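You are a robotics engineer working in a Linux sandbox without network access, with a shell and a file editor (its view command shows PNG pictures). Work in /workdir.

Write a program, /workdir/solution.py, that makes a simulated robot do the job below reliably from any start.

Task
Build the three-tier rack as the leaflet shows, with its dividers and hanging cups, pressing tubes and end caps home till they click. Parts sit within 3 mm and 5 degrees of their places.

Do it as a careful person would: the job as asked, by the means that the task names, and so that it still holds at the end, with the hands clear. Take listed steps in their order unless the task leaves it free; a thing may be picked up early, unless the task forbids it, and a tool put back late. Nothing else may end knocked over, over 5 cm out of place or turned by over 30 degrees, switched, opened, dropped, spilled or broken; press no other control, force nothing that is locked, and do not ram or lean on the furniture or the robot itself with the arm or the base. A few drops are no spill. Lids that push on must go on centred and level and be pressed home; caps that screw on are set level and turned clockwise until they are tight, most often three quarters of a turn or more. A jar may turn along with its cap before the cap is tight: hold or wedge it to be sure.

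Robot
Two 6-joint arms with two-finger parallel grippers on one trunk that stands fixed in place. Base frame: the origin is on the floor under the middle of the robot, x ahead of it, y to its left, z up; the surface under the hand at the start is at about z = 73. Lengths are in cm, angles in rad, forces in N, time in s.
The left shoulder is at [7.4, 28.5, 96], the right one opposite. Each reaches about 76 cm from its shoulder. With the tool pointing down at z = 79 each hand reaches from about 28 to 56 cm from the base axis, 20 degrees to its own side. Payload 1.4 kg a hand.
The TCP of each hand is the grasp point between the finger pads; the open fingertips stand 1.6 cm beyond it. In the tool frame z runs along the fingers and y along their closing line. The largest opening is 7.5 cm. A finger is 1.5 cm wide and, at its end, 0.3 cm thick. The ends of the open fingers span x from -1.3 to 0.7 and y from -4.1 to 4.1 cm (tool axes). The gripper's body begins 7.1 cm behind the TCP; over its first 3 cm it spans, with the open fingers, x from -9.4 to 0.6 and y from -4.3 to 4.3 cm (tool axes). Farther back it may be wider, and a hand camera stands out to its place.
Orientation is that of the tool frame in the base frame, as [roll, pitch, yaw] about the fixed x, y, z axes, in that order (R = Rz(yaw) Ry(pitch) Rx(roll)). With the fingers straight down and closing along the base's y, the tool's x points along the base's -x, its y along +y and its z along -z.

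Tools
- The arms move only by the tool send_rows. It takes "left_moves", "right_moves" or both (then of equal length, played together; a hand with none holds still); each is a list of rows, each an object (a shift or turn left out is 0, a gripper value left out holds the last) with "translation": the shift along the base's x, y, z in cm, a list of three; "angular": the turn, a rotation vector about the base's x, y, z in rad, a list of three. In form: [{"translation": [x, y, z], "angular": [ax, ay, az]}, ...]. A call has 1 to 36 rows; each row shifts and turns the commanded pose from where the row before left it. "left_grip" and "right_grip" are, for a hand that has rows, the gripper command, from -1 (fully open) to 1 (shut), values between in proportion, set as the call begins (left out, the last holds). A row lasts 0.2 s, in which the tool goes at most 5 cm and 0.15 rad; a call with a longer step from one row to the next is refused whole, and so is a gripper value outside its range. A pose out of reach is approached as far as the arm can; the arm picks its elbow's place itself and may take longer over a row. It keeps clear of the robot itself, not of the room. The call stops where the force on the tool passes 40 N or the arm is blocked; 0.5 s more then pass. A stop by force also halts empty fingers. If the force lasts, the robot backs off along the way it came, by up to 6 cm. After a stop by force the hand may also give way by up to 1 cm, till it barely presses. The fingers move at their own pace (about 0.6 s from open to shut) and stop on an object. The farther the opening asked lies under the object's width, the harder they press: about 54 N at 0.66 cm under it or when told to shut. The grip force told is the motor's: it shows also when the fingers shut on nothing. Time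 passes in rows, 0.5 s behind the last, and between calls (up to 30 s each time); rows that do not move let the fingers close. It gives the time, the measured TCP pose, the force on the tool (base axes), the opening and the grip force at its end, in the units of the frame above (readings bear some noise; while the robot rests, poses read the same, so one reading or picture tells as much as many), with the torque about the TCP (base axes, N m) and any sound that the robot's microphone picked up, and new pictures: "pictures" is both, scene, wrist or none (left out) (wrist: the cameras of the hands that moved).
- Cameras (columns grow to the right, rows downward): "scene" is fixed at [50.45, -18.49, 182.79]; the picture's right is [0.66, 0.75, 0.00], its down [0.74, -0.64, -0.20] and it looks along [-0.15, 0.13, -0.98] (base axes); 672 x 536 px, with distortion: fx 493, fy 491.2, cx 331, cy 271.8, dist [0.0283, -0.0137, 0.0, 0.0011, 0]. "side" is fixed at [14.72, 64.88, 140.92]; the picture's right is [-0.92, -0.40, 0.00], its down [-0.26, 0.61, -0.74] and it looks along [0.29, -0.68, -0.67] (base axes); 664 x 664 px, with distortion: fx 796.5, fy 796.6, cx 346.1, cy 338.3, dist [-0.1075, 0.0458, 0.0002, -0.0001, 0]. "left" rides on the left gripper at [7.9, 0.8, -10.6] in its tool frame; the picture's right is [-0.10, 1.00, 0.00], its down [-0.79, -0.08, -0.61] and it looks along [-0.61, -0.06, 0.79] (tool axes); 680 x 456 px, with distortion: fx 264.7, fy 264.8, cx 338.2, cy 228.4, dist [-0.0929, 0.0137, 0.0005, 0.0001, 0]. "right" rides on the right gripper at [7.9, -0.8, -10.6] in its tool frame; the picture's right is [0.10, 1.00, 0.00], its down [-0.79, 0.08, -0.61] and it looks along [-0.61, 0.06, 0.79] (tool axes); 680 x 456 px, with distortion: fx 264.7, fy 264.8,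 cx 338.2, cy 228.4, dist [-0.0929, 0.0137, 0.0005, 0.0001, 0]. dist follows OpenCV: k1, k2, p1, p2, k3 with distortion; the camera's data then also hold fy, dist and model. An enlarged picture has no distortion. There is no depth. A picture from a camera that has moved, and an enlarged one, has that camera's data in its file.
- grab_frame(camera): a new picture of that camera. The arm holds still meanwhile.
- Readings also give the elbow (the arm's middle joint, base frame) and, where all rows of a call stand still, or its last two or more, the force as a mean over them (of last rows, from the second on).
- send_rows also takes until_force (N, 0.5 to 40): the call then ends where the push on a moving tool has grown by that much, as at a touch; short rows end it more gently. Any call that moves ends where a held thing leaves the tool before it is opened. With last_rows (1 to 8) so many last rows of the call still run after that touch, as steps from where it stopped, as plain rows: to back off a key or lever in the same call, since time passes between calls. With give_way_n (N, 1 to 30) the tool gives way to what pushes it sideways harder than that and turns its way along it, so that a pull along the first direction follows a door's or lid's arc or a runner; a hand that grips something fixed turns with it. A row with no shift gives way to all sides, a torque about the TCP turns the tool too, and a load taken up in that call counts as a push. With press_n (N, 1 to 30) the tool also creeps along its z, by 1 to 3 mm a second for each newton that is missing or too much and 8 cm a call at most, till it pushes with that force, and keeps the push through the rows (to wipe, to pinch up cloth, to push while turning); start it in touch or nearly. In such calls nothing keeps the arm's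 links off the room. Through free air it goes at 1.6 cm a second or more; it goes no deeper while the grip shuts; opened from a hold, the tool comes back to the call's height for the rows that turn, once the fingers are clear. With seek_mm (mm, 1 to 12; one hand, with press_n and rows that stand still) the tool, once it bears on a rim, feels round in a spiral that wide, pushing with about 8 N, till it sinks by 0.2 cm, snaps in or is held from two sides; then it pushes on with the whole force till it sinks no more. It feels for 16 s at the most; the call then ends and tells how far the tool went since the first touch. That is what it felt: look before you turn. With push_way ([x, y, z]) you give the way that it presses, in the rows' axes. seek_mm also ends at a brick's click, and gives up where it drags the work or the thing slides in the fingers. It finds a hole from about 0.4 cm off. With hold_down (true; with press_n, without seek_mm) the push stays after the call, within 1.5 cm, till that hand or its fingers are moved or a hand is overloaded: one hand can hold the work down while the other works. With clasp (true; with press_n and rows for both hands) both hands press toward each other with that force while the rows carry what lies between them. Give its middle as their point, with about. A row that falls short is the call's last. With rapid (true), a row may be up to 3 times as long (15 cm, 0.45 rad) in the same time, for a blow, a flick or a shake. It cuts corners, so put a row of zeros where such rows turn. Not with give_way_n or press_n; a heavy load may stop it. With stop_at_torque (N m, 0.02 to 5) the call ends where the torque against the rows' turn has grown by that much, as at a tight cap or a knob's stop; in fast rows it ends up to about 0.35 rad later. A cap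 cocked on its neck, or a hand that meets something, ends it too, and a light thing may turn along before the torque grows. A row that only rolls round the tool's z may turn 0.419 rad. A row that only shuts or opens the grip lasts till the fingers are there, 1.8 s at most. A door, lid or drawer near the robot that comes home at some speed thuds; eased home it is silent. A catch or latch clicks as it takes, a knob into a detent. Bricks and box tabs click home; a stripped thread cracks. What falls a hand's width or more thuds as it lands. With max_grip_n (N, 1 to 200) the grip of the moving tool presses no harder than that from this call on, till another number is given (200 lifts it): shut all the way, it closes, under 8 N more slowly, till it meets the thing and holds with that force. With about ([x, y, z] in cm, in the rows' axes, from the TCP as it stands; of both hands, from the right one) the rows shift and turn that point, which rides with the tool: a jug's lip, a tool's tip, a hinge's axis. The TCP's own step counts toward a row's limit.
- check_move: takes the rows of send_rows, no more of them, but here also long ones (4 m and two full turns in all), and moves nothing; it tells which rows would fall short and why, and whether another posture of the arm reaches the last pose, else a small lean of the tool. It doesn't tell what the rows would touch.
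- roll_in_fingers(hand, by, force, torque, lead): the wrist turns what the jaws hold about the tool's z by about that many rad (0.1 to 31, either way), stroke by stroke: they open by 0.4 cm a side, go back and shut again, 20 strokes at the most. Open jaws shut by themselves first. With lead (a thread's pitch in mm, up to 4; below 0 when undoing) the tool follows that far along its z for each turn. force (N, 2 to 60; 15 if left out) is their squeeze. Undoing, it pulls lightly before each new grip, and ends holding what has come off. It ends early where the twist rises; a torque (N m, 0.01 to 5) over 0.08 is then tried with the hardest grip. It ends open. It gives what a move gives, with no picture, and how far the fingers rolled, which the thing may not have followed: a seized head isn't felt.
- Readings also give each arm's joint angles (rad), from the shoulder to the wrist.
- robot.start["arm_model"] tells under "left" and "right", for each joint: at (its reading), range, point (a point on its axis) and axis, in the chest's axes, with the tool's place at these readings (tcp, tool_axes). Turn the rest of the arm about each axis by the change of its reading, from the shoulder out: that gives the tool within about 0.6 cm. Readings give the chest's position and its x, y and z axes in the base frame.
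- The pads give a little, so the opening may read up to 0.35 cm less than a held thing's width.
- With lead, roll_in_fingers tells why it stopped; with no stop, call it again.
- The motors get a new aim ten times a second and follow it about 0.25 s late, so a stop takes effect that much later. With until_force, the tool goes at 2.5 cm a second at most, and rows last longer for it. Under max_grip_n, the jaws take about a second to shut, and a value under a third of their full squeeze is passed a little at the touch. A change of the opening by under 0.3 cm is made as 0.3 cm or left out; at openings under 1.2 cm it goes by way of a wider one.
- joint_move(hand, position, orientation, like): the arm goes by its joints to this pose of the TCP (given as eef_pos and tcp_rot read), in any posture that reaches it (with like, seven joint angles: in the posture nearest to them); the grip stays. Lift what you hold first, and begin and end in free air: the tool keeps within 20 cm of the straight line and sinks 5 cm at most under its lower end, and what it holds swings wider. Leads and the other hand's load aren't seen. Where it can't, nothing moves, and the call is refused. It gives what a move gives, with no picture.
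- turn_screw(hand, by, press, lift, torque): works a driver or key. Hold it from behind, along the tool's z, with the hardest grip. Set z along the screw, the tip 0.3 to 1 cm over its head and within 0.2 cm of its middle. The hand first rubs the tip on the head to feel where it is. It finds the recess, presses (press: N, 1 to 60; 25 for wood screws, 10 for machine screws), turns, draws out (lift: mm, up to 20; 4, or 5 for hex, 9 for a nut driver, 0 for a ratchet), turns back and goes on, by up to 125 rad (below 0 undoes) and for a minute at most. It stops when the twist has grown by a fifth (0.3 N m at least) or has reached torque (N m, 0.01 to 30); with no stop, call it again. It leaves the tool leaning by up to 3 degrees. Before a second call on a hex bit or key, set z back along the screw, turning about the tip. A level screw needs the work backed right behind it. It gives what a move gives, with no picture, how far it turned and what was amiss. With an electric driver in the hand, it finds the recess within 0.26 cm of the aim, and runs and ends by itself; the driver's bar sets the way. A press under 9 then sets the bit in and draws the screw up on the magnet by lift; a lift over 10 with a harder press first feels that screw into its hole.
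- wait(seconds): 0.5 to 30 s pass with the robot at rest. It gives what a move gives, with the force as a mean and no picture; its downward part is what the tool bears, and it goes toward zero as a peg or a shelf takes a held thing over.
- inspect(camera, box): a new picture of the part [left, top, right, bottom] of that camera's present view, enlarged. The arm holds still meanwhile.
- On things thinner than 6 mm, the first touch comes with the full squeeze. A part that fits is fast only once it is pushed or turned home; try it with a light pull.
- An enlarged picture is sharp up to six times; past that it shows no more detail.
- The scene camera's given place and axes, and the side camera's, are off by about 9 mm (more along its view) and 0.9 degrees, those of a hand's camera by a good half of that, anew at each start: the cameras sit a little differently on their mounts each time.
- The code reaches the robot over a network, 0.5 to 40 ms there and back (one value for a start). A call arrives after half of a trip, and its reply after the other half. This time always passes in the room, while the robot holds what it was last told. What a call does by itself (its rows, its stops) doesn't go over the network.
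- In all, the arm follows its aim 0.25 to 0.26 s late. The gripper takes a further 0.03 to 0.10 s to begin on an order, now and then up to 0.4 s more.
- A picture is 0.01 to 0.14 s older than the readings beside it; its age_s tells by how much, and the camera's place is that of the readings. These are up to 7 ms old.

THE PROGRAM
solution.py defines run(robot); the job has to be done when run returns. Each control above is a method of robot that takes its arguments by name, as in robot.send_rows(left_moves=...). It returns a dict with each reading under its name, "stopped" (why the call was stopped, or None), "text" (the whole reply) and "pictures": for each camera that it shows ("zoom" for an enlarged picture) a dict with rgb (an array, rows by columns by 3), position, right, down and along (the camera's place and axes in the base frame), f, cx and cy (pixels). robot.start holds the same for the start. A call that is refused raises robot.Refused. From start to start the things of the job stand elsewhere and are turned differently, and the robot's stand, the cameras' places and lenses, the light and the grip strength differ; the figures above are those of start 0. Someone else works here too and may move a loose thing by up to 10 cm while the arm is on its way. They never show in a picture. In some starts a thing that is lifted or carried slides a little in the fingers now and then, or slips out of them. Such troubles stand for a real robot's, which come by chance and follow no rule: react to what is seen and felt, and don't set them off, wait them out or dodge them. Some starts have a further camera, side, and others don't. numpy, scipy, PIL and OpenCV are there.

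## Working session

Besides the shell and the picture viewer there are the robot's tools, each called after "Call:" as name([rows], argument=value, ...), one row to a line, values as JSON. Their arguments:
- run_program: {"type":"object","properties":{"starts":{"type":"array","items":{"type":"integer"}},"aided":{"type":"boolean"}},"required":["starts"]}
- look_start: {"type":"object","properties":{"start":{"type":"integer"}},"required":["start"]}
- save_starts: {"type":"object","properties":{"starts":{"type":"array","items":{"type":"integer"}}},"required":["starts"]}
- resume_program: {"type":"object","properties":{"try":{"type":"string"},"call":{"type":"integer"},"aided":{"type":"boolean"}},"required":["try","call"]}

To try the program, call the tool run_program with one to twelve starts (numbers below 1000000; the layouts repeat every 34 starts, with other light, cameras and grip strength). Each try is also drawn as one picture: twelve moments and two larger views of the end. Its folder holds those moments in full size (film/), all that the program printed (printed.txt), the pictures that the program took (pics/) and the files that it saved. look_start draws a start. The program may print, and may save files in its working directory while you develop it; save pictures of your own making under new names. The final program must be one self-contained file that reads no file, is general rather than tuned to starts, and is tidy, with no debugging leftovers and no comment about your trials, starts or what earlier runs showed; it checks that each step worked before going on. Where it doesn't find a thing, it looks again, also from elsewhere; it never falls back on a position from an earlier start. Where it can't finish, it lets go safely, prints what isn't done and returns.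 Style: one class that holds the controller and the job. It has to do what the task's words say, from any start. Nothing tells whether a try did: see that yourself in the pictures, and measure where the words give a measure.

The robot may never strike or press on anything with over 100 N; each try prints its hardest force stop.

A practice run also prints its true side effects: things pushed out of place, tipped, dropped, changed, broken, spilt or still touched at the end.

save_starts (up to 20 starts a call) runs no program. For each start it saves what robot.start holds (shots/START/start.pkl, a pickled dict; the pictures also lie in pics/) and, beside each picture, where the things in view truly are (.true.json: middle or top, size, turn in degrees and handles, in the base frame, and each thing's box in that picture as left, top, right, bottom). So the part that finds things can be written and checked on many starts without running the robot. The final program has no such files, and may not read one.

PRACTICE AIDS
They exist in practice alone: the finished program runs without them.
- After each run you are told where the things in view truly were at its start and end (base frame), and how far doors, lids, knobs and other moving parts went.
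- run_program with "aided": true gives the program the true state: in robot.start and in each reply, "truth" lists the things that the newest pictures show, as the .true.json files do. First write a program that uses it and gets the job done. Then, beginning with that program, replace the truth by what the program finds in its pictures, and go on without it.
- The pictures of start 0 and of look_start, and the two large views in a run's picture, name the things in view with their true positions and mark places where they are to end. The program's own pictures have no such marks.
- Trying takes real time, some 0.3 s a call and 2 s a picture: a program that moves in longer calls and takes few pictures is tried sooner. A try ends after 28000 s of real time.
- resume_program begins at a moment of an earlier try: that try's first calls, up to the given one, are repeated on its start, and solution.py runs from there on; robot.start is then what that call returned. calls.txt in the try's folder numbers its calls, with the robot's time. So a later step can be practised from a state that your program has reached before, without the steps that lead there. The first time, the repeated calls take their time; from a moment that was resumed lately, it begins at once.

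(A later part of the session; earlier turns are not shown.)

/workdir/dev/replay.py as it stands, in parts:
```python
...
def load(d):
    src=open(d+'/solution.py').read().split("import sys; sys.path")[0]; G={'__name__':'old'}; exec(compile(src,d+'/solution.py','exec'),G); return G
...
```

```bash
cd /workdir && cat dev/src/a_geom.py dev/src/b_vis.py; cat dev/hooks.py dev/devhooks.py; cat dev/tr.sh
```

```text
"""Builds the three-tier rack with two arms.

Every part has an edge model. The models are fitted to the pictures, and a
Kalman filter joins the fits into one estimate of the parts, the cameras'
mounts and the arms' joint errors. Each part is picked up, lined up by sight,
pressed home and checked. Lengths are in cm, angles in rad, forces in N.
"""
from contextlib import suppress
from functools import cache
from itertools import product
from types import SimpleNamespace

import cv2
import numpy as np
from numpy.linalg import inv, norm
from scipy.sparse.csgraph import dijkstra
from scipy.spatial import ConvexHull
from scipy.spatial.transform import Rotation

DEG = np.pi / 180
UP = np.array([0., 0., 1.])
TABLE, MAT = 73.6, (18.0, 43.0)
Record = type("Record", (SimpleNamespace,), {"__eq__": object.__eq__})


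# ---------------------------------------------------------------- poses

def unit(v):
    return v / (norm(v, axis=-1, keepdims=True) + 1e-12)


def pose(place=(0, 0, 0), turn=(0, 0, 0)):
    """The 4 x 4 matrix of a place and a rotation vector."""
    T = np.eye(4)
    T[:3, :3] = cv2.Rodrigues(np.array(turn, float))[0]
    T[:3, 3] = place
    return T


def frame(axes, place):
    """The 4 x 4 matrix of a place and three axes, made orthonormal."""
    return pose(place, Rotation.from_matrix(np.transpose(axes)).as_rotvec())


def twist(T):
    """Place and rotation vector of a pose, as six numbers."""
    return np.r_[T[:3, 3], Rotation.from_matrix(T[:3, :3]).as_rotvec()]


def gap(A, B):
    """The shift and the turn that lead from pose A to pose B."""
    return B[:3, 3] - A[:3, 3], Rotation.from_matrix(B[:3, :3] @ A[:3, :3].T).as_rotvec()


def shifted(T, by):
    return pose(by) @ T


def apply(T, points):
    return np.asarray(points) @ T[:3, :3].T + T[:3, 3]


def carried(poses, points):
    """The points as each of many poses places them."""
    return points @ poses[:, :3, :3].transpose(0, 2, 1) + poses[:, None, :3, 3]


def adjoint(T):
    R = T[:3, :3]
    return np.block([[R, np.cross(T[:3, 3], R.T).T], [np.zeros((3, 3)), R]])


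def downward(yaw, tilt):
    """Tool axes: fingers down, then leant forward by tilt, facing yaw."""
    return pose(turn=yaw * UP) @ pose(turn=(0, np.pi - tilt, 0))


# ---------------------------------------------------------------- shapes

def ring(radius, z, centre=(0, 0), count=32):
    angle = np.arange(count) * 2 * np.pi / count
    return np.c_[centre + radius * np.c_[np.cos(angle), np.sin(angle)], np.full(count, z)]


def rounded(a, b, radius, z, centre=(0, 0)):
    """A rectangle of half sides a and b with round corners."""
    angle = (np.arange(4)[:, None] + np.linspace(0, 1, 5)).ravel() * np.pi / 2
    corner = np.repeat([(1, 1), (-1, 1), (-1, -1), (1, -1)], 5, 0) * (a - radius, b - radius)
    return np.c_[centre + corner + radius * np.c_[np.cos(angle), np.sin(angle)], np.full(20, z)]


def loft(rings, pitch=0.22):
    """Points on the convex edges of the skin through the rings.

    A row holds the point, the normals of its two faces, whether the edge is
    sharp, and the point at which its visibility is tested.
    """
    V = np.array(rings)
    W = np.roll(V, -1, 1)
    normal = unit(np.cross(W[:-1] - V[1:], W[1:] - V[:-1]))
    middle = (V[:-1] + V[1:] + W[:-1] + W[1:]) / 4
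    around = V[1:-1], W[1:-1], normal[:-1], normal[1:], middle[1:] - middle[:-1]
    across = V[:-1], V[1:], np.roll(normal, 1, 1), normal, middle - np.roll(middle, 1, 1)
    A, B, n1, n2, step = (np.r_[a.reshape(-1, 3), b.reshape(-1, 3)] for a, b in zip(around, across))
    bend = (n1 * n2).sum(1)
    convex = ((n2 - n1) * step).sum(1) > 1e-4
    count = np.maximum(np.round(norm(B - A, axis=1) / pitch), 1).astype(int) * convex
    i = np.repeat(np.arange(len(A)), count)
    t = (np.arange(len(i)) - (np.cumsum(count) - count)[i] + 0.5) / count[i]
    P = A[i] + t[:, None] * (B - A)[i]
    return np.c_[P, n1[i], n2[i], bend[i] < np.cos(35 * DEG), P]


def corners(low, high):
    return np.array(list(product(*zip(low, high))), float)


def solid(points):
    """The convex hull of points, as bounding planes and as a bounding box."""
    low, high = points.min(0), points.max(0)
    return Record(planes=np.unique(ConvexHull(points).equations.round(4), axis=0), points=points,
                  centre=(low + high) / 2, half=(high - low) / 2)


def skin(points, pitch):
    """Points about a pitch apart all over the convex hull of points."""
    cloud = [points]
    for triangle in points[ConvexHull(points).simplices]:
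        n = int(2 * norm(triangle - np.roll(triangle, 1, 0), axis=1).max() / pitch) + 1
        cloud.append(np.array([(i, j, n - i - j) for i in range(n + 1) for j in range(n + 1 - i)]) @ triangle / n)
    cloud = np.vstack(cloud)
    return cloud[np.unique((cloud / pitch).round(), axis=0, return_index=True)[1]]


def shape(edges, *bodies):
    """Edges to be fitted, and convex bodies that hide and obstruct."""
    points = np.vstack(bodies)
    low, high = points.min(0), points.max(0)
    return Record(edges=np.vstack(edges or [np.zeros((0, 13))]), solids=[solid(body) for body in bodies],
                  box=corners(low, high), centre=(low + high) / 2, points=points)


def fence(T, low, high):
    """A box to keep off, as a (pose, shape) pair."""
    return T, shape([], corners(low, high))


def block(a, b, low, high, centre=(0, 0)):
    square = np.array([(1, 1), (-1, 1), (-1, -1), (1, -1)])
    return [np.c_[centre + square * (a, b) * k, np.full(4, z)]
            for k, z in ((0, low), (1, low), (1, high), (0, high))]


def walls(a, b, thick, height):
    """The floor and the four walls of an open box, as convex bodies."""
    wall = [corners((a - thick, 0.3 - b, 0), (a, b - 0.3, height)),
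            corners((0.3 - a, b - thick, 0), (a - 0.3, b, height))]
    floor = corners((0.3 - a, 0.3 - b, 0), (a - 0.3, b - 0.3, 0.3))
    return wall + [w * (-1, -1, 1) for w in wall] + [floor]


def turned(*sections):
    """A round part from the (radius, height) outlines of its convex sections."""
    outline = [point for section in sections for point in section]
    outline = [(0, outline[0][1])] + outline + [(0, outline[-1][1])]
    return shape([loft([ring(r, z) for r, z in outline], 0.15)],
                 *(np.vstack([ring(r, z, count=8) for r, z in section]) for section in sections))


TRAY_HEIGHT, TRAY_FLOOR = 3.6, 0.4
SOCKETS = [(x * 8.975, y * 4.0) for x, y in product((1, -1), repeat=2)]


def tray_shape():
    """Its origin is the middle of the bottom; the long walls run along x."""
    a, b, thick, top = 8.0, 5.5, 0.25, TRAY_HEIGHT
    edges = [loft([rounded(a - 1, b - 1, 0.6, 0), rounded(a, b, 0.6, 0), rounded(a, b, 0.6, top - 0.03),
                   rounded(a - thick, b - thick, 0.35, top - 0.03),
                   rounded(a - thick, b - thick, 0.35, TRAY_FLOOR)], 0.3)]
    edges[0] = edges[0][(abs(edges[0][:, 0]) < a - 0.1) | (abs(abs(edges[0][:, 1]) - 4) > 0.9)]
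    bodies = walls(a, b, thick, top - 0.03)
    for centre in SOCKETS:
        outline = (0.765, 0), (1.175, 0), (1.175, top), (0.765, top), (0.57, top - 0.18), (0.57, 2)
        socket = loft([ring(r, z, centre) for r, z in outline])
        socket[socket[:, 2] > top - 0.2, 12] = top
        edges.append(socket[abs(socket[:, 0]) > a + 0.1])
        bodies.append(np.r_[ring(1.175, 0, centre, 10), ring(1.175, top, centre, 10)])
    return shape(edges, *bodies)


def tube_shape(length):
    """Its origin is the middle of the lower shoulder."""
    return turned([(0.33, -1.5), (0.55, -1.27), (0.55, 0)], [(0.8, 0), (0.8, length)],
                  [(0.55, length), (0.55, length + 0.8), (0.3, length + 1.2)])


def cap_shape():
    """Its origin is the middle of the head's underside; the dome shows no creases."""
    cap = turned([(0.38, -1.2), (0.55, -1.0), (0.55, 0)], [(1.05, 0), (1.05, 1.2), (0.85, 1.6), (0.4, 1.8)])
    cap.edges[cap.edges[:, 2] > 0.5, 9] = 0
    return cap


def cup_shape():
    """Its origin is the middle of the bottom; the hook is on the +y side."""
    a, b, thick, rim, top = 2.5, 1.69, 0.23, 4.54, 4.84
    body = [rounded(a - 1, b - 1, 0.48, 0), rounded(a, b, 0.48, 0), rounded(a, b, 0.48, rim),
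            rounded(a - thick, b - thick, 0.25, rim), rounded(a - thick, b - thick, 0.25, 0.3)]
    roof, lip = block(1.41, 0.48, top - 0.25, top, (0, 1.925)), block(1.41, 0.13, 3, top - 0.25, (0, 2.275))
    hook = np.r_[loft(roof, 0.1), loft(lip, 0.1)]
    hook = hook[(abs(hook[:, 2] - top + 0.25) > 0.01) | (hook[:, 1] < 2.1)]
    hook = hook[(hook[:, 2] > 3.6) | (hook[:, 1] > 2.4)]
    return shape([loft(body, 0.15), hook], *walls(a, b, thick, rim), np.vstack(roof), np.vstack(lip))


def slab_shape(a, b, height, bevel=0):
    rings = block(a - bevel, b - bevel, bevel, height - bevel)
    return shape([loft(rings)], corners((-a, -b, 0), (a, b, height)))


FINGER = [(-4.55, 1.02, -4.76, 1.72), (-1.4, 0.83, -2.73, 0.63), (0.2, 0.71, -1.72, 0.41), (1.55, 0.63, -0.49, 0.28)]


def finger_rings(width):
    """Sections of the +y finger, from FINGER's height, two sides and thickness."""
    return [np.array([(near, width / 2 + thick, z), (far, width / 2 + 0.3 * thick, z),
                      (far, width / 2, z), (near, width / 2, z)]) for z, near, far, thick in FINGER]


def finger_edges(width):
    """The fingers' outline as their own camera sees it."""
    rings = finger_rings(width)
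    edges = loft(rings + [np.tile(rings[-1].mean(0), (4, 1))], 0.1)
    x, y, z = edges[:, :3].T
    edges = edges[np.where(x > 0, y > width / 2 + 0.01, z > -2.5)]
    return np.r_[edges, edges * np.r_[np.tile((1, -1, 1), 3), 1, 1, -1, 1]]


@cache
def hand_shape(width, side):
    """Fingers, gripper body, wrist motors, and last the camera on its stick."""
    y = width / 2
    rings = [corners((-9.5, y, -7.6), (1.0, y + 2.7, -6))] + finger_rings(width)
    rings[1][1, 1] = y + 1.9
    finger = [np.r_[rings[0], rings[1]], np.r_[rings[1], rings[2]],
              np.r_[rings[2], rings[4], rings[4] + (0, 0, 0.05)]]
    return shape([], *finger, *(f * (1, -1, 1) for f in finger),
                 corners((-9.5, -4.6, -9.4), (1.0, 4.6, -6.8)), corners((-7.6, -3.3, -22), (-1.2, 3.3, -9)),
                 corners((-2, side * 0.8 - 0.7, -13.5), (8, side * 0.8 + 0.7, -12)),
                 corners((6.9, side * 0.8 - 1.4, -14.1), (10.3, side * 0.8 + 1.4, -10.6)))


@cache
def hand_skin(side):
    """Points on the shut hand, and how each moves as the fingers open."""
    points = [skin(s.points, pitch) for s, pitch in zip(hand_shape(0, side).solids, (2, 1.2, 0.6) * 2 + (2.5, 3, 2, 2))]
    opening = np.repeat([0.5] * 3 + [-0.5] * 3 + [0] * 4, list(map(len, points)))
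    return np.vstack(points), opening[:, None] * (0, 1, 0)


# ---------------------------------------------------------------- pictures

def lens(picture):
    """A picture with its lens data; camera points map to it by project."""
    rgb = picture["rgb"]
    return Record(rgb=rgb, size=np.array(rgb.shape[1::-1]), dist=picture.get("dist"), blurs={},
                  f=np.array([picture["f"], picture.get("fy", picture["f"])]),
                  c=np.array([picture["cx"], picture["cy"]]) - 0.5)


def camera_pose(picture):
    return frame([picture[k] for k in ("right", "down", "along")], picture["position"])


def project(view, points):
    u = points[..., :2] / np.maximum(points[..., 2:], 0.5)
    if view.dist is not None:
        k1, k2, p1, p2 = view.dist[:4]
        x, y = u[..., 0], u[..., 1]
        r2 = np.minimum(x * x + y * y, 4)
        k = 1 + k1 * r2 + k2 * r2 * r2
        u = np.stack([x * k + 2 * p1 * x * y + p2 * (r2 + 2 * x * x),
                      y * k + 2 * p2 * x * y + p1 * (r2 + 2 * y * y)], -1)
    return u * view.f + view.c


GAMMA = 1.8


def blurred(view, sigma):
    if sigma not in view.blurs:
        view.blurs[sigma] = cv2.GaussianBlur(((view.rgb.astype(np.float32) + 20) / 128) ** GAMMA, (0, 0), sigma)
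    return view.blurs[sigma]


def sample(image, pixels):
    pixels = pixels.astype(np.float32)
    return cv2.remap(image, pixels[..., 0], pixels[..., 1], cv2.INTER_LINEAR,
                     borderMode=cv2.BORDER_REPLICATE)


def hidden(points, blockers):
    """Which points, in camera axes, lie behind a (pose, solids) blocker."""
    out = np.zeros(len(points), bool)
    rays = unit(points)
    for T, solids in blockers:
        centres = apply(T, [s.centre for s in solids])
        radii = norm([s.half for s in solids], axis=1)
        near = (rays @ centres.T) ** 2 > (centres ** 2).sum(1) - radii ** 2
        for k in np.flatnonzero(near.any(0)):
            i = np.flatnonzero(near[:, k] & ~out)
            normals = solids[k].planes[:, :3] @ T[:3, :3].T
            room = normals @ T[:3, 3] - solids[k].planes[:, 3] - 0.04
            rate = points[i] @ normals.T
            t = room / np.where(abs(rate) < 1e-9, 1e-9, rate)
            out[i] = np.where(rate < 0, t, 0).max(1) < np.where(rate >= 0, t, 1).min(1)
    return out


def outline(view, T, edges, up, blockers=()):
    """The edge points that show when the shape has pose T in camera axes.

    Each gets its normal in the picture, and the side that should be the
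    brighter one because it faces up (0 where that is unknown).
    """
    eye = unit(inv(T)[:3, 3] - edges[:, :3])
    a, b = (eye * edges[:, 3:6]).sum(1), (eye * edges[:, 6:9]).sum(1)
    keep = np.where(edges[:, 9] > 0, np.maximum(a, b) > 0.03, a * b < 0)
    X = apply(T, edges[:, :3])
    u = project(view, X[keep])
    keep[keep] = (X[keep, 2] > 2) & (u > 4).all(1) & (u < view.size - 5).all(1)
    keep[keep] = ~hidden(apply(T, edges[keep, 10:]), blockers)
    edges, X, a, b = edges[keep], X[keep], a[keep], b[keep]
    tangent = unit(np.cross(edges[:, 3:6], edges[:, 6:9])) @ T[:3, :3].T
    tangent = unit(project(view, X + 0.02 * tangent) - project(view, X))
    l1, l2 = edges[:, 3:6] @ up, edges[:, 6:9] @ up
    light = np.where(a > 0.1, l1, 0.6 * (l2 < 0.6) * l2 / 0.6) - np.where(b > 0.1, l2, (l1 < 0.6) * l1)
    return Record(points=edges[:, :3], normals=tangent[:, ::-1] * (1, -1), kept=keep,
                  bright=np.sign(light) * (abs(light) > 0.25) * edges[:, 9])


def find_edges(view, pixels, line, reach):
    """Offset and contrast of the likeliest picture edge along each normal."""
    sigma = 0.8 if reach < 4 else 1.2 if reach < 8 else 1.8
    steps = np.arange(-reach - 2, reach + 3)
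    path = pixels[:, None] + steps[:, None] * line.normals[:, None]
    side = 2 * sigma * line.normals[:, None, ::-1] * (1, -1)
    strips = [sample(blurred(view, sigma), path + k * side) for k in (-1, 0, 1)]
    total = sum(strips)
    light = total.mean(1, keepdims=True) / 3 * GAMMA
    slope = (total[:, 2:] - total[:, :-2]) / 6 / light
    skew = (strips[2] - strips[0])[:, 1:-1] / (4 * sigma) / light
    strength = np.sqrt((slope ** 2).mean(-1)) * sigma
    merit = strength - 1.5 * np.sqrt((skew ** 2).mean(-1)) * sigma
    merit *= np.where(line.bright[:, None] * slope.mean(-1) < 0, 0.3, 1)
    peak = (strength[:, 1:-1] >= strength[:, :-2]) & (strength[:, 1:-1] > strength[:, 2:])
    merit = np.clip(merit[:, 1:-1], 0, 0.05) * peak
    best = (merit * np.exp(-1.4 * (steps[2:-2] / reach) ** 2)).argmax(1)
    rows = np.arange(len(pixels))
    a, b, c = (strength[rows, best + k] for k in range(3))
    fine = np.clip((a - c) / np.minimum(2 * (a - 2 * b + c), -1e-6), -0.5, 0.5)
    return best - reach + fine, merit[rows, best]


def edge_maps(view, shrink):
    """Edge strength for 16 signed and 8 unsigned directions, spread a little."""
    key = "maps", shrink
    if key not in view.blurs:
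        image = cv2.resize(cv2.log(blurred(view, 1.2)) / GAMMA, None, fx=1 / shrink, fy=1 / shrink,
                           interpolation=cv2.INTER_AREA)
        gx, gy = (cv2.Sobel(image, -1, *order, scale=1 / 8) for order in ((1, 0), (0, 1)))
        xx, yy, xy = (gx * gx).mean(-1), (gy * gy).mean(-1), (gx * gy).mean(-1)
        size = np.sqrt(np.hypot(xx - yy, 2 * xy))
        angle = np.arctan2(2 * xy, xx - yy) / 2
        angle += np.pi * (gx.mean(-1) * np.cos(angle) + gy.mean(-1) * np.sin(angle) < 0)
        sector, size = angle * 8 / np.pi, size ** 2 / (size ** 2 + 0.02 ** 2)
        maps = [size * np.clip(1.7 - abs((sector - k + 8) % 16 - 8), 0, 1) for k in range(16)]
        maps += [maps[k] + maps[k + 8] for k in range(8)]
        view.blurs[key] = np.stack([cv2.GaussianBlur(cv2.dilate(m.astype(np.float32), None), (0, 0), 0.8)
                                    for m in maps])
    return view.blurs[key]


def edge_score(view, shrink, points, line, pick):
    """Mean edge strength under each set of camera points."""
    maps = edge_maps(view, shrink)
    normals, bright = line.normals[pick], line.bright[pick]
    sector = np.round(np.arctan2(normals[:, 1], normals[:, 0]) * 8 / np.pi).astype(int)
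    sector = np.where(bright == 0, 16 + sector % 8, (sector + 8 * (bright < 0)) % 16)
    u = np.floor((project(view, points) + 0.5) / shrink).astype(int)
    return maps[sector, u[..., 1].clip(0, maps.shape[1] - 1), u[..., 0].clip(0, maps.shape[2] - 1)].mean(-1)


def coarse_search(view, T, cov, line, blur):
    """The best twist out of rounds of random ones, drawn ever closer."""
    rng = np.random.default_rng(0)
    pick = rng.permutation(len(line.points))[:130]
    root = np.linalg.cholesky(cov)
    draws = 1.3 * rng.normal(size=(3000 if blur > 12 else 600, 6))
    for shrink in (8, 6, 4, 4, 2, 2)[0 if blur > 30 else 2 if blur > 8 else 4:]:
        x = draws @ root.T
        turn = T[:3, :3] @ Rotation.from_rotvec(x[:, 3:]).as_matrix()
        points = line.points[pick] @ turn.transpose(0, 2, 1) + apply(T, x[:, :3])[:, None]
        score = edge_score(view, shrink, points, line, pick) - 0.002 * (draws ** 2).sum(1)
        best = draws[np.argsort(-score)[:25]]
        spread = 0.4 * np.cov(best.T) + 0.0004 * np.eye(6)
        draws = np.r_[best, best[rng.integers(0, 12, 700)] + rng.multivariate_normal(np.zeros(6), spread, 700)]
    return root @ draws[0]


def pixel_rates(view, T, line):
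    """The edge points' pixels, and their motion along the normals per twist."""
    X = apply(T, line.points)
    u = project(view, X)
    rate = np.stack([((project(view, X + 1e-3 * e) - u) * line.normals).sum(1) for e in np.eye(3)], 1)
    rate = 1e3 * rate @ T[:3, :3]
    return u, np.c_[rate, np.cross(line.points, rate)]


def fit_shape(view, prior, cov, edges, up, blockers):
    """Fits a shape's pose in camera axes, given a prior and its covariance.

    blockers(T) lists what may hide the shape when it has pose T. The result
    holds the share of edge points that were found, and what the picture says
    about the twist from the prior, in information form.
    """
    line = outline(view, prior, edges, up, blockers(prior))
    if len(line.points) < 25:
        return None
    cov = cov + 1e-8 * np.eye(6)
    rates = pixel_rates(view, prior, line)[1]
    blur = np.sqrt(((rates @ cov) * rates).sum(1).mean())
    x = coarse_search(view, prior, cov, line, blur) if blur > 2 else np.zeros(6)
    T = prior @ pose(x[:3], x[3:])
    for stage, reach in enumerate((7, 5, 4, 3, 3)):
        if stage == 3 or (stage == 0 and blur > 2):
            line = outline(view, T, edges, up, blockers(T))
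            if len(line.points) < 25:
                return None
        u, rates = pixel_rates(view, T, line)
        offset, merit = find_edges(view, u, line, reach)
        x, step = twist(inv(prior) @ T), np.zeros(6)
        for _ in range(4):
            miss = offset - rates @ step
            weight = np.minimum(merit / 0.02, 1) ** 2 / (1 + (miss / (0.2 * reach)) ** 2) ** 1.5
            weight /= 1.5 + len(weight) / 150
            info = (rates.T * weight) @ rates
            pull = (rates.T * weight) @ (offset + rates @ x)
            step = np.linalg.solve(info + inv(cov), pull) - x
        T = T @ pose(step[:3], step[3:])
    found = (abs(offset - rates @ step) < 1.6) & (merit > 0.005)
    x = x + step
    return Record(T=T, info=info, pull=pull, quality=found.mean(), found=found, line=line,
                  surprise=np.sqrt(x @ inv(cov) @ x), blur=blur)


def better(fit, other):
    """By how much a fit finds more edge points than another, both in share and in number."""
    return min(fit.quality, fit.found.sum() / len(other.found)) - other.quality


TINTS = {"mat": (0, 0, 0), "shade": (0, 0, -0.12), "wood": (0.23, -0.3, 0.02), "cream": (0.04, -0.08, 0.13),
         "white": (0.08, -0.12, 0.02), "green": (-0.23, -0.16, 0.04), "pink": (0.33, 0.05, 0.08),
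         "yellow": (0.22, -0.62, -0.02), "blue": (-0.1, 0.1, -0.03), "purple": (0.15, 0.24, -0.05)}


def tints(view):
    """For each pixel, red and blue against green, and a little of the brightness."""
    logs = cv2.log(cv2.GaussianBlur(view.rgb.astype(np.float32) + 4, (0, 0), 0.7))
    return logs @ np.float32([(1, 0, 0.08), (-1, -1, 0.08), (0, 1, 0.08)])


def likeness(view, tint):
    """For each pixel, the odds that it has this tint rather than another, given the mat's grey."""
    if tint not in view.blurs:
        seen = tints(view) - view.eye.grey
        odds = {name: 1 / (0.002 + ((seen - np.float32(t)) ** 2).sum(-1)) ** 3 for name, t in TINTS.items()}
        view.blurs[tint] = sum(odds[name] for name in tint.split()) / sum(odds.values())
    return view.blurs[tint]


def silhouette(view, things):
    """The pixels that (pose, solids) things cover."""
    mask = np.zeros(view.size[::-1], np.uint8)
    for T, solids in things:
        for X in (apply(T, s.points) for s in solids):
            if X[:, 2].min() > 1:
                u = project(view, X).clip(-2000, 3000) * 8
                cv2.fillConvexPoly(mask, cv2.convexHull(u.round().astype(np.int32)), 1, shift=3)
    return mask > 0


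def raster(a, b, z=0.0, step=0.4):
    """A level grid of points with half sides a and b."""
    return np.stack(np.broadcast_arrays(np.arange(-a, a, step)[:, None], np.arange(-b, b, step), z), -1)


def patches(image, sides, yaws, rim):
    """For each pixel, how much brighter than its rim a rectangle there is at best, and at which yaw."""
    half = int(norm(sides) / 2 + rim + 1)
    x, y = np.mgrid[-half:half + 1, -half:half + 1]
    scores = []
    for yaw in yaws:
        w = (x + 1j * y) * np.exp(-1j * yaw)
        out = np.maximum(abs(w.real) - sides[0] / 2, abs(w.imag) - sides[1] / 2)
        inner, outer = (out < 0) & (out > -rim), (out > 0) & (out < rim)
        scores.append(cv2.filter2D(image, -1, inner / inner.sum() - outer / outer.sum(),
                                   borderType=cv2.BORDER_CONSTANT))
    return np.max(scores, 0), yaws[np.argmax(scores, 0)]


import sys; sys.path.insert(0,'/workdir/dev')
from devlib import *
import devhooks
def run(robot): devhooks.run(robot,globals())
"""dev: logging subclass and truth-based start"""
import os,json,time,pickle,traceback,numpy as np,cv2
from devlib import Logged
def run(robot,G):
    globals().update({k:v for k,v in G.items() if not k.startswith('__') and k!='run'})
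    R=Logged(robot); out=open('log.txt','w',buffering=1); FAKE=type(robot).__name__=='Fake'; os.makedirs('ov',exist_ok=True)
    def L(*a): print('%4d %5.0f'%(R.n,R.last['time_s']),*[np.round(x,3) if isinstance(x,(float,np.ndarray)) else x for x in a],file=out)
    class Dev(RackBuilder):
        def note(s,*a): L(*a)
        def fit(s,view,part,*a,**k):
            f=super().fit(view,part,*a,**k)
            if f is None: L('   fit',view.eye.name,part.name,None); return f
            x=twist(inv(s.relative(part,view.eye)[0])@f.T)
            L('   fit'+'W'*bool(a),view.eye.name,part.name,'n',len(f.found),'q %.2f s %.1f blur %.1f'%(f.quality,f.surprise,f.blur),x)
            if not hasattr(view,'ov'): view.ov=(255*(view.rgb[...,::-1]/255.)**.75).astype(np.uint8)
            for p,ok in zip(project(view,apply(f.T,f.line.points)),f.found): cv2.circle(view.ov,tuple(np.round(p*8).astype(int)),6,(0,255,0) if ok else (0,0,255),-1,cv2.LINE_AA,3)
            cv2.imwrite('ov/%04d.jpg'%R.n,view.ov,[1,80]); return f
        def look(s,eye,*parts,**k):
            return [True]*len(parts) if FAKE else super().look(eye,*parts,**k)
        def glide(s,arm,*p,**k):
            m=super().glide(arm,*p,**k); L('  glide',arm.name,'miss',m,'F',np.round(s.reading[arm.name+'_wrist_force']),'dq',np.round(1e3*(arm.aim-arm.q))); return m
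        def push(s,arm,T,point,force):
            super().push(arm,T,point,force); r=s.reading
            L('  push',norm(force),'at',gap(T,s.where(arm))[0],'z',s.where(arm)[2,3],'F',np.round(r[arm.name+'_wrist_force']),{k:r[k] for k in r if k not in robot.start and 'mean' not in k and 'allow' not in k})
        def grip(s,arm,w):
            super().grip(arm,w)
            if FAKE and w==0: robot.w[arm.name]=arm.width=s.want
            L('  grip',arm.name,w,'->',arm.width,s.reading[arm.name+'_gripper_force'])
        def pick(s,m):
            T=s.where(m.part)@m.start; s.want=m.width; L('PICK',m.part.name,m.arm.name,T[:3,3],'z',T[:3,2],'strain',float(strain(m.arm,inverse(m.arm,T))),'cost',m.cost,'w',m.width,'to',twist(m.goal)); super().pick(m)
        def insert(s,arm,base,seat):
            T=s.where(base)@seat@inv(arm.load.local); L('INSERT',arm.load.name,arm.name,T[:3,3],'z',T[:3,2],'strain',float(strain(arm,inverse(arm,T)))); super().insert(arm,base,seat)
        def send(s,arm,*a,**k):
            try: super().send(arm,*a,**k)
            finally:
                t=s.reading['text']
                for l in t.split('\n'):
                    if l and l.split(':')[0] not in robot.start and 'mean' not in l and 'allow' not in l.split(':')[0]: L('  TEXT',l[:200])
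        def route(s,arm,goal):
            r=super().route(arm,goal)
            if r is None:
                ends=np.array([arm.q+arm.bias,goal]); ob=s.obstacles(arm); names=[p.name for p in s.parts+[s.table] if p.parent is not arm]+['trunk']+['fence']*len(s.fences)+['arm']*4
                rs=np.array([s.room(arm,ends,s.bulk(arm),[o]) for o in ob]); L('  NOROUTE',arm.name,[(names[i],round(float(rs[i,k]),2)) for k,i in enumerate(rs.argmin(0))],ends[0].round(1),ends[1].round(1),strain(arm,ends))
            return r
        def shows_seated(s,*a): return FAKE or super().shows_seated(*a)
        def go_home(s,*a):
            s.clicked=FAKE; r=super().go_home(*a); return True if FAKE else r
        def survey(s):
            if not FAKE:
                super().survey(); L('SURVEY missing',[p.name for p in s.missing]); pickle.dump([(p.name,s.where(p),p.parent and p.parent.name) for p in s.parts+[s.table]],open('survey.pkl','wb')); return
            n=int(os.getcwd().split('start')[-1].split('_')[0]); rng=np.random.default_rng(n); n%=34
            for a in s.arms[::-1]: s.park(a)
            things=json.load(open(f'/workdir/shots/{n}/pics/000_scene.true.json'))['things']
            w=np.array([t['centre'] for t in things if 'white' in t['name']]); yaw=[t['yaw'] for t in things if 'white' in t['name']][0]
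            W=pose((*w.mean(0)[:2],TABLE),(np.radians(yaw+90))*UP); s.put(s.table,None,W@pose((-14,-28,0)),np.zeros(6))
            s.fences=[fence(pose((MAT[0]+.5,0,0),(0,30*DEG,0)),(0,-70,0),(20,70,31)),fence(np.eye(4),(-16,MAT[1]+4,0),(34,90,10))]
            def new(name,parent,T):
                p=[p for p in s.missing if p.name==name][0]; s.put(p,parent,inv(s.where(parent))@T,IN_HOLDER); s.found(p); return p
            for t in things:
                k=t['name'].split(); name=k[0]+' tray' if k[1]=='rack' else 'cup' if k[-1]=='cup' else None
                if name: new(name,s.table,pose((*t['centre'][:2],TABLE),np.radians(t['yaw'])*UP)@pose(-s.kit[name][2]['shape'].centre*(1,1,0)))
            for name,h,off in (('divider','divider holder',(-10.5,0,0)),('white tube','holder',(0,0,0)),('blue tube','holder',(0,-58,0)),('cap','holder',(-10.5,-58,0))):
                H=new(h,s.table,W@pose(off))
                for k,slot in enumerate(H.slots):
                    while name=='cap' and k in(0,3):
                        T=s.where(H)@pose((rng.uniform(-5,5),np.sign(k-1)*rng.uniform(9,14),0),rng.uniform(0,7)*UP)@s.kit[name][2]['rest']
                        if clearance(apply(T,s.kit[name][2]['skin']),[(s.where(p),p.shape) for p in s.parts]).min()>.15: new(name,s.table,T); L('lying',twist(inv(s.where(H))@T)); break
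                    else: new(name,H,s.where(H)@slot)
    try: Dev(R).run()
    except Exception as e:
        L(traceback.format_exc()); print('ERR',str(e)[:100])
    L('cpu',time.process_time())
    if not FAKE: pickle.dump((R.light(robot.start),R.log),open('replies.pkl','wb'))
#!/bin/bash
# tr.sh RUN : trouble lines of each start
for d in runs/$1_start*; do echo "== $d $(grep -c AGAIN $d/log.txt) again: $(grep AGAIN $d/log.txt | awk '{printf "%s@%s ", $4, $1}')"; grep -E "TROUBLE|NOROUTE|SURVEY missing \['|Trace|TEXT|seated.*False" $d/log.txt | grep -v "heard: snap" | cut -c1-${2:-130} | awk '{k=$0; sub(/^ *[0-9]+ +[0-9]+/,"",k); if(k!=p) print; p=k}' | head -${3:-9}; done
```

```bash
cd /workdir && sed -n '1,200p' dev/sounds.py; grep -n -B12 -A12 "pop" runs/021_start8/log.txt | cut -c1-170 | head -60; cat dev/ed.py; cat dev/replay.py
```

```text
import pickle,glob,sys,collections
for d in sorted(sum((glob.glob(f'runs/{r}_*') for r in sys.argv[1:]),[])):
    start,log=pickle.load(open(d+'/replies.pkl','rb')); c=collections.Counter(); o=[]
    for n,(nm,k,r) in enumerate(log,1):
        if r.get('heard'):
            c[r['heard']]+=1
            if r['heard']!='snap': o.append(f"{n}:{r['heard']}")
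        if r.get('stopped'): o.append(f"{n}:{r['stopped'][8:75]}")
        if nm=='check_move' and 'short' in r['text']: o.append(f"{n}:chk")
    print(d[5:],c['snap'],*o[:7])
933- 634   889    fit left cap n 94 q 0.70 s 1.3 blur 1.1 [-0.171 -0.495 -0.056  0.001 -0.006  0.001]
934- 634   889    fitW left cap n 66 q 0.38 s 3.7 blur 8.1 [ 0.519 -0.034 -1.848  0.    -0.033 -0.   ]
935- 635   890   glide right miss [ 0.135  0.057 -0.073] F [-1.  1.  0.] dq [-2.  5. -7.  1. -0. -4.]
936- 636   891   glide right miss [ 0.127  0.052 -0.072] F [-1.  1.  1.] dq [-2.  1. -2.  1.  0. -3.]
937- 637   892   glide right miss [ 0.156 -0.017 -0.071] F [1. 0. 0.] dq [-1. -3.  3.  2.  0. -3.]
938- 638   893   glide right miss [-0.079  0.023 -0.244] F [1. 0. 0.] dq [-2. -5. -2. -0.  0. -1.]
939- 639   895   glide right miss [-0.126  0.01  -0.062] F [ 1. -0.  1.] dq [-2. -0. -1. -1.  1. -1.]
940- 640   896   push 3.0 at [-0.092 -0.017 -0.148] z 103.207 F [ 3. -2.  4.] {}
941- 641   897   push 5.5 at [-0.078 -0.011 -0.166] z 103.041 F [1. 0. 7.] {}
942- 642   898   push 8.0 at [-0.06  -0.026 -0.108] z 102.933 F [ 1. -1.  8.] {}
943- 643   900   TEXT heard: snap
944- 643   900   push 10.5 at [-0.054 -0.088 -0.165] z 102.852 F [-1. -0. 10.] {'heard': 'snap'}
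945: 644   901   TEXT heard: pop
946: 644   901   push 0.0 at [-0.093  0.113  0.227] z 103.243 F [-0. -0.  0.] {'heard': 'pop'}
947- 645   902   grip right 4.1 -> 4.13 0.1
948- 646   904   glide right miss [-0.129  0.144 -0.055] F [-1.  1.  0.] dq [ -6.   7.  -8.   8.  -4. -11.]
949- 646   904 PICK cap right [ 47.431 -37.49   75.343] z [-0.14  -0.102 -0.985] strain 0.0 cost 2.68 w 2.1 to [ 30.208 -10.358 101.732   0.001   0.012   0.53 ]
950- 646   904   grip right 4.1 -> 4.13 0.0
951- 649   911    fit right cap n 136 q 0.83 s 1.6 blur 8.4 [ 0.035  0.303 -0.092  0.008  0.004  0.002]
952- 650   913   glide right miss [0.055 0.201 0.289] F [ 1.  1. -0.] dq [-3.  6.  2. -6.  4.  1.]
953- 651   913    fit right cap n 137 q 0.81 s 0.5 blur 4.7 [ 0.023  0.026 -0.001  0.002  0.004 -0.   ]
954- 652   914   glide right miss [-0.079  0.073 -0.207] F [-6.  1.  2.] dq [-4. -1.  4. -8.  3. -4.]
955- 653   915   grip right 0 -> 1.92 54.0
956- 654   917   glide right miss [-0.23   0.11  -0.349] F [-5.  0.  0.] dq [-2. -4. -9.  5. -0.  0.]
957- 655   917    fit right cap n 117 q 0.76 s 0.6 blur 6.9 [-0.038  0.008 -0.014  0.003  0.019  0.   ]
958- 655   917    fitW right cap n 116 q 0.77 s 0.4 blur 15.1 [-0.042  0.008 -0.016  0.004  0.023  0.   ]
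def sub(f,a,b):
    p='/workdir/dev/src/'+f; s=open(p).read(); assert s.count(a)==1,(f,a,s.count(a)); open(p,'w').write(s.replace(a,b))
def cut(f,a,b,new):
    p='/workdir/dev/src/'+f; s=open(p).read(); i=s.index(a); j=s.index(b,i) if b else len(s); open(p,'w').write(s[:i]+new+s[j:])
"""replay(run_dir, upto_call) -> builder in the state when that call was about to be made (same code as the run)"""
import sys,os,pickle,glob,numpy as np,cv2
sys.path.insert(0,'/workdir/dev'); np.set_printoptions(precision=2,suppress=True,linewidth=190)
class Stop(BaseException): pass
class Replay:
    class Refused(Exception): pass
    def __init__(s,d,upto):
        start,s.log=pickle.load(open(d+'/replies.pkl','rb')); s.n=0; s.upto=upto; s.files=sorted(glob.glob(d+'/pics/*.png'),key=lambda f:int(os.path.basename(f).split('_')[0])); s.start=s.fill(start)
    def fill(s,r):
        P={}
        for k,p in r['pictures'].items():
            for f in s.files[:8]:
                im=cv2.imread(f)[...,::-1]
                if (im.shape,int(im.sum()))==p['rgb']: s.files.remove(f); P[k]=dict(p,rgb=im.copy()); break
            else: raise KeyError((s.n,k))
        return dict(r,pictures=P)
    def __getattr__(s,name):
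        def call(**kw):
            if s.n+1>=s.upto or s.n>=len(s.log): raise Stop
            nm,k,r=s.log[s.n]; s.n+=1; assert nm==name,(s.n,nm,name); return s.fill(r)
        return call
def load(d):
    src=open(d+'/solution.py').read().split("import sys; sys.path")[0]; G={'__name__':'old'}; exec(compile(src,d+'/solution.py','exec'),G); return G
def replay(d,upto,wrap=None):
    G=load(d); R=Replay(d,upto); C=G['RackBuilder']; C.note=lambda *a:None
    b=(wrap(C,R) if wrap else C)(R)
    try: b.run()
    except Stop: pass
    return b,G
def modern(b):
    """the same state under the present code"""
    import main
    n=main.RackBuilder.__new__(main.RackBuilder); n.__dict__.update(b.__dict__); n.note=lambda *a:None; n.kit=main.kit()
    for p in n.nodes:
        if getattr(p,'name',0) in n.kit: vars(p).update(n.kit[p.name][2])
    return n
```

```bash
cd /workdir && cat runs/021_start*/log.txt | grep -A2 "TEXT heard: snap" | grep push | awk '{ if ($4=="0.0") {print prev " | " $0} else prev=$0}' | sed -E 's/ +/ /g; s/\{[^}]*\}//g' | cut -c1-150 | shuf -n 24 --random-source=/bin/ls; grep -n "out of reach" runs/021_start30/log.txt | cut -c1-250; python3 - <<'E'
import pickle
start,log=pickle.load(open('runs/021_start30/replies.pkl','rb'))
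for n,(nm,k,r) in enumerate(log,1):
    if 'out of reach' in r['text'] or 'short' in r['text']: print(n,nm,r.get('stopped'),[l for l in r['text'].split('\n') if 'reach' in l or 'short' in l],[k for k in r if k not in start])
E
```

```text
 610 852 push 10.5 at [-0.061 -0.179 -0.282] z 103.504 F [ 1. -0. 9.]  | 611 853 push 0.0 at [ 0.002 -0.02 0.023] z 103.808 F [-1. -2. -1.] 
 287 400 push 10.5 at [ 0.038 0.11 -0.098] z 85.134 F [-1. 0. 11.]  | 288 401 push 0.0 at [ 0.061 -0.018 0.079] z 85.311 F [ 1. -0. 1.] 
 615 802 push 10.5 at [-0.197 -0.221 -0.332] z 103.165 F [0. 1. 9.]  | 616 804 push 0.0 at [-0.083 -0.094 0.047] z 103.544 F [-1. -0. 0.] 
 172 215 push 10.5 at [-0.039 0.103 -0.144] z 85.066 F [ 0. 0. 11.]  | 173 217 push 0.0 at [-0.005 0.054 0.04 ] z 85.214 F [-3. 5. -0.] 
 398 522 push 10.5 at [-0.146 -0.148 -0.153] z 96.323 F [-1. -1. 10.]  | 399 523 push 0.0 at [-0.181 0.077 0.164] z 96.584 F [-1. -2. -1.] 
 427 585 push 10.5 at [-0.044 -0.158 -0.121] z 96.135 F [ 0. 1. 10.]  | 428 586 push 0.0 at [-0.073 -0.003 0.081] z 96.338 F [-0. 0. 0.] 
 161 225 push 10.5 at [-0.12 0.087 -0.13 ] z 85.365 F [ 1. -1. 10.]  | 162 227 push 0.0 at [-0.011 -0.012 0.017] z 85.512 F [1. 0. 0.] 
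 482 657 push 10.5 at [-0.025 0.015 -0.051] z 96.256 F [-0. -0. 11.]  | 483 658 push 0.0 at [0.005 0.012 0.04 ] z 96.318 F [1. 0. 2.] 
 316 443 push 8.0 at [-0.038 -0.088 -0.098] z 84.816 F [-2. 0. 7.]  | 317 444 push 0.0 at [ 0.047 -0.039 0.017] z 84.893 F [ 2. -0. 2.] 
 434 602 push 10.5 at [-0.07 -0.141 -0.239] z 96.156 F [-0. 2. 11.]  | 435 604 push 0.0 at [ 0.044 -0.019 0.072] z 96.466 F [-0. 2. 1.] 
 652 895 push 10.5 at [-0.129 -0.082 -0.18 ] z 103.323 F [ 0. 0. 11.]  | 653 897 push 0.0 at [-0.038 0.005 -0.027] z 103.476 F [2. 2. 3.] 
 220 303 push 10.5 at [-0.202 -0.043 -0.175] z 85.265 F [-1. 2. 8.]  | 221 305 push 0.0 at [-0.131 -0.086 0.051] z 85.473 F [-1. 2. -2.] 
 201 264 push 10.5 at [ 0.068 0.318 -0.164] z 85.398 F [ 1. -3. 11.]  | 202 265 push 0.0 at [0.042 0.052 0.093] z 85.645 F [-1. 2. 1.] 
 233 309 push 8.0 at [ 0.004 0.194 -0.125] z 85.519 F [-2. 1. 7.]  | 234 311 push 0.0 at [-0.041 0.037 0.061] z 85.626 F [-1. -1. 2.] 
 304 376 push 10.5 at [-0.027 -0.039 -0.117] z 85.393 F [-1. 1. 8.]  | 305 377 push 0.0 at [0.063 0.052 0.111] z 85.504 F [-1. 1. 0.] 
 404 555 push 10.5 at [-0.125 -0.179 -0.293] z 96.193 F [-1. -0. 10.]  | 405 556 push 0.0 at [-0.097 -0.05 0.03 ] z 96.517 F [0. 1. 0.] 
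 400 547 push 10.5 at [-0.136 -0.083 -0.371] z 96.187 F [ 0. 0. 11.]  | 401 548 push 0.0 at [-0.019 0.029 -0.024] z 96.534 F [-0. -1. -0.] 
 620 835 push 8.0 at [-0.149 -0.044 -0.221] z 103.468 F [-1. -0. 8.]  | 621 836 push 0.0 at [-0.192 0.049 0.025] z 103.713 F [ 0. 1. -1.] 
 260 361 push 8.0 at [ 0.039 0.243 -0.174] z 85.262 F [ 0. -0. 8.]  | 261 363 push 0.0 at [ 0.031 0.148 -0.045] z 85.391 F [ 1. -0. 1.] 
 593 793 push 10.5 at [-0.261 0.117 -0.227] z 103.461 F [ 0. 0. 11.]  | 594 795 push 0.0 at [-0.162 0.104 -0.008] z 103.68 F [2. 2. 4.] 
 380 524 push 10.5 at [-0.149 -0.163 -0.261] z 96.281 F [-1. -3. 8.]  | 381 525 push 0.0 at [-0.056 0.006 -0.04 ] z 96.502 F [-1. -2. -1.] 
 495 678 push 10.5 at [-0.055 0.083 -0.125] z 96.456 F [-0. -1. 8.]  | 496 680 push 0.0 at [ 0.005 0.056 -0.011] z 96.535 F [0. 1. 2.] 
 236 322 push 10.5 at [ 0.003 0.437 -0.196] z 85.24 F [ 1. -1. 9.]  | 237 324 push 0.0 at [-0.047 0.152 0.09 ] z 85.526 F [-0. 1. -1.] 
 178 240 push 10.5 at [-0.005 0.46 -0.416] z 85.134 F [-0. 1. 9.]  | 179 242 push 0.0 at [-0.057 0.097 0.014] z 85.563 F [-0. 0. -0.] 
119:  63    79   TEXT right hand out of reach, approached as far as the arm can: row 3 (row 3: the arm would meet the robot's body; short by 0.8 cm and 0.0 rad)
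129:  70    86   TEXT right hand out of reach, approached as far as the arm can: row 4 (row 4: the arm would meet the robot's body; short by 0.7 cm and 0.0 rad)
139:  77    93   TEXT right hand out of reach, approached as far as the arm can: row 3 (row 3: the arm would meet the robot's body; short by 1.0 cm and 0.0 rad)
63 send_rows None ["right hand out of reach, approached as far as the arm can: row 3 (row 3: the arm would meet the robot's body; short by 0.8 cm and 0.0 rad)"] ['right hand out of reach, approached as far as the arm can', "right joints allow a turn about the tool's z of"]
70 send_rows None ["right hand out of reach, approached as far as the arm can: row 4 (row 4: the arm would meet the robot's body; short by 0.7 cm and 0.0 rad)"] ['right hand out of reach, approached as far as the arm can', "right joints allow a turn about the tool's z of"]
77 send_rows None ["right hand out of reach, approached as far as the arm can: row 3 (row 3: the arm would meet the robot's body; short by 1.0 cm and 0.0 rad)"] ['right hand out of reach, approached as far as the arm can', "right joints allow a turn about the tool's z of"]
```

```bash
cd /workdir && bash dev/tr.sh 021 110 7; grep -n -B8 "AGAIN" runs/021_start20/log.txt | grep -v "fit" | cut -c1-140 | head -70
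```

```text
== runs/021_start1 1 again: white@261 
 514   693   NOROUTE left [('arm', 0.98), ('blue tube', 2.46)] [ 1.3  0.9  1.4  0.2  1.4 -0.2] [ 0.7 -0.   1.7
== runs/021_start12 0 again: 
== runs/021_start13 0 again: 
== runs/021_start20 12 again: divider@129 divider@136 divider@140 divider@148 divider@154 divider@169 divider@176 divider@183 divider@187 divider@194 white@329 divider@614 
  62    82 TROUBLE the cup is not where it was
 155   214 TROUBLE the divider does not go in
 790  1088 TROUBLE the cup does not sit in its place
== runs/021_start21 0 again: 
== runs/021_start24 0 again: 
  76   101 TROUBLE the cup is not where it was put
 107   148 TROUBLE the fingers do not get to the cap
== runs/021_start25 1 again: blue@470 
 645   848 TROUBLE the cap is not where it was
== runs/021_start27 0 again: 
== runs/021_start30 0 again: 
  63    79   TEXT right hand out of reach, approached as far as the arm can: row 3 (row 3: the arm would meet 
  63    79 TROUBLE the fingers do not get to the cup
  70    86   TEXT right hand out of reach, approached as far as the arm can: row 4 (row 4: the arm would meet 
  70    86 TROUBLE the fingers do not get to the cup
  77    93   TEXT right hand out of reach, approached as far as the arm can: row 3 (row 3: the arm would meet 
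  77    93 TROUBLE the fingers do not get to the cup
  81    98 TROUBLE the right arm was stopped (it fell short)
== runs/021_start31 2 again: divider@99 divider@316 
 660   890   TEXT stops so far: 1
== runs/021_start33 0 again: 
  61    83 TROUBLE the cup is not where it was
== runs/021_start8 2 again: white@285 white@297 
 644   901   TEXT heard: pop
 675   953   TEXT stops so far: 1
177- 126   186   glide left miss [-0.002  0.076  0.079] F [ 1. -0.  0.] dq [-0.  5. -5.  2. -4. -1.]
181- 129   188   glide left miss [ 0.067 -0.155  0.948] F [-0. -1.  6.] dq [ -0.  25.   2. -13.  -1.   3.]
182: 129   188 AGAIN divider
--
187- 133   191   glide left miss [-0.025 -0.096  0.17 ] F [-0. -0. -1.] dq [ 0. -8. -2.  1.  3.  3.]
191- 136   194   glide left miss [ 0.157 -0.205  0.982] F [-0.  0.  2.] dq [  1.  10.   8. -15.   6.   5.]
192: 136   194 AGAIN divider
193- 137   195   glide left miss [-0.107  0.18  -0.107] F [-2.  1. -1.] dq [  2.  -4. -14.   7.   6.   2.]
197- 140   197   glide left miss [ 0.152 -0.292  0.969] F [-0. -0.  2.] dq [ 1. 15. -4. -6.  6.  0.]
198: 140   197 AGAIN divider
--
203- 144   200   glide left miss [ 0.203 -0.175  0.307] F [-0.  1. -1.] dq [  4.   4. -16.  11.   5.   5.]
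204- 145   201   glide left miss [ 0.172 -0.134  0.303] F [-0. -1.  0.] dq [ 2. -0. -9.  6.  5.  3.]
205- 146   202   glide left miss [ 0.172 -0.134  0.303] F [ 0.  0. -1.] dq [ 0. -3. -4.  4.  5.  1.]
206- 147   202   glide left miss [ 0.242 -0.001  0.271] F [ 0. -1. -0.] dq [ 2. -4. -4.  5.  4.  1.]
207- 148   205   glide left miss [ 0.208 -0.09   0.956] F [-1.  0.  2.] dq [-0. 13. -5. -4.  5.  2.]
208: 148   205 AGAIN divider
209- 149   206   glide left miss [0.083 0.189 0.146] F [ 0.  0. -1.] dq [  2.  -0. -16.   9.   4.   2.]
213- 152   209   glide left miss [ 0.253 -0.267  0.655] F [-0.  0.  1.] dq [  1.  13. -11.   9.   1.   2.]
214- 153   210   glide left miss [ 0.617 -0.352  0.44 ] F [ 2. -0. -0.] dq [ 5.  5. -8. 22. -1.  6.]
215- 154   212   glide left miss [ 0.532 -0.21   1.072] F [-2.  1.  4.] dq [  1.  24. -13.  10. -12.   1.]
216: 154   212 AGAIN divider
--
232- 166   222   glide left miss [-0.253  0.102 -0.261] F [-1.  1.  0.] dq [  3.   9. -17.   9.   2.  -2.]
237- 169   224   glide left miss [ 0.043 -0.207  0.909] F [-0.  0.  4.] dq [  1.  21.   2. -19.   4.   5.]
238: 169   224 AGAIN divider
--
245- 173   226   glide left miss [-0.076 -0.047  0.063] F [ 0.  0. -1.] dq [ -0.  -2. -17.  12.   1.   2.]
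249- 176   229   glide left miss [ 0.25  -0.237  0.982] F [-1.  0.  2.] dq [ 1. 14. -4. -5. -1.  0.]
250: 176   229 AGAIN divider
--
256- 180   232   glide left miss [0.04  0.156 0.017] F [-1. -1.  0.] dq [ -1.  -6. -10.  10.  -3.  -2.]
257- 181   232   glide left miss [-0.058  0.141  0.014] F [-0.  1. -1.] dq [ -1.  -2. -16.  11.  -3.   0.]
258- 182   234   glide left miss [0.036 0.027 0.181] F [-0.  0. -1.] dq [  0.   1. -14.  10.  -2.   2.]
259- 183   236   glide left miss [ 0.091 -0.175  0.88 ] F [ 1. -1.  3.] dq [-2. 13. -6. -3. -2.  2.]
260: 183   236 AGAIN divider
261- 184   237   glide left miss [-0.139  0.106 -0.091] F [-0.  1. -1.] dq [ -1.  -2. -21.  13.   0.   1.]
266- 187   239   glide left miss [ 0.313 -0.333  0.85 ] F [-1.  0.  0.] dq [-0.  9. -4.  0. -2. -1.]
267: 187   239 AGAIN divider
--
273- 191   242   glide left miss [ 0.167 -0.16   0.164] F [-0.  2. -0.] dq [  5.  -1. -15.  11.   4.   4.]
274- 192   243   glide left miss [ 0.142 -0.129  0.216] F [ 1. -2. -1.] dq [  3.  -1. -12.   9.   4.   2.]
275- 193   244   glide left miss [ 0.044 -0.008  0.231] F [ 0. -1. -0.] dq [  2.  -0. -13.   7.   4.   0.]
276- 194   246   glide left miss [ 0.215 -0.222  0.972] F [-0. -1.  3.] dq [ 2. 14. -7. -1.  4.  0.]
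277: 194   246 AGAIN divider
--
460- 323   427   glide left miss [ 0.001  0.214 -0.301] F [ 0. -1.  0.] dq [ -3.  11. -17.   4.  -6.  -2.]
461- 324   428   glide left miss [-0.002  0.13  -0.327] F [-3.  2. -1.] dq [ -1.  12. -20.   4.  -6.   2.]
462- 325   429   glide left miss [ 0.015  0.035 -0.28 ] F [-2.  0. -1.] dq [ -0.  14. -20.   4.  -5.   4.]
463- 326   430   glide left miss [ 0.239 -0.094  0.728] F [ 1. -1.  5.] dq [ -0.  25.   5. -24.  -5.   1.]
464- 327   432   push 3.0 at [ 0.144 -0.027 -0.047] z 86.615 F [ 0. -0.  2.] {}
465- 328   433   push 5.5 at [ 0.082  0.01  -0.028] z 86.586 F [-2.  0.  5.] {}
466- 329   434   push 0.0 at [-0.2    0.148  0.093] z 86.679 F [-1.  2. -2.] {}
467: 329   434 AGAIN white tube
--
908- 611   837   glide left miss [-0.213  0.048 -0.055] F [-0. -1.  0.] dq [ -1.  -0.   3. -10.   8.   1.]
913- 614   839   glide left miss [-0.165  0.017  1.182] F [-1. -1.  6.] dq [ -5.  12.  29. -33.   5.  -3.]
914: 614   839 AGAIN divider
```

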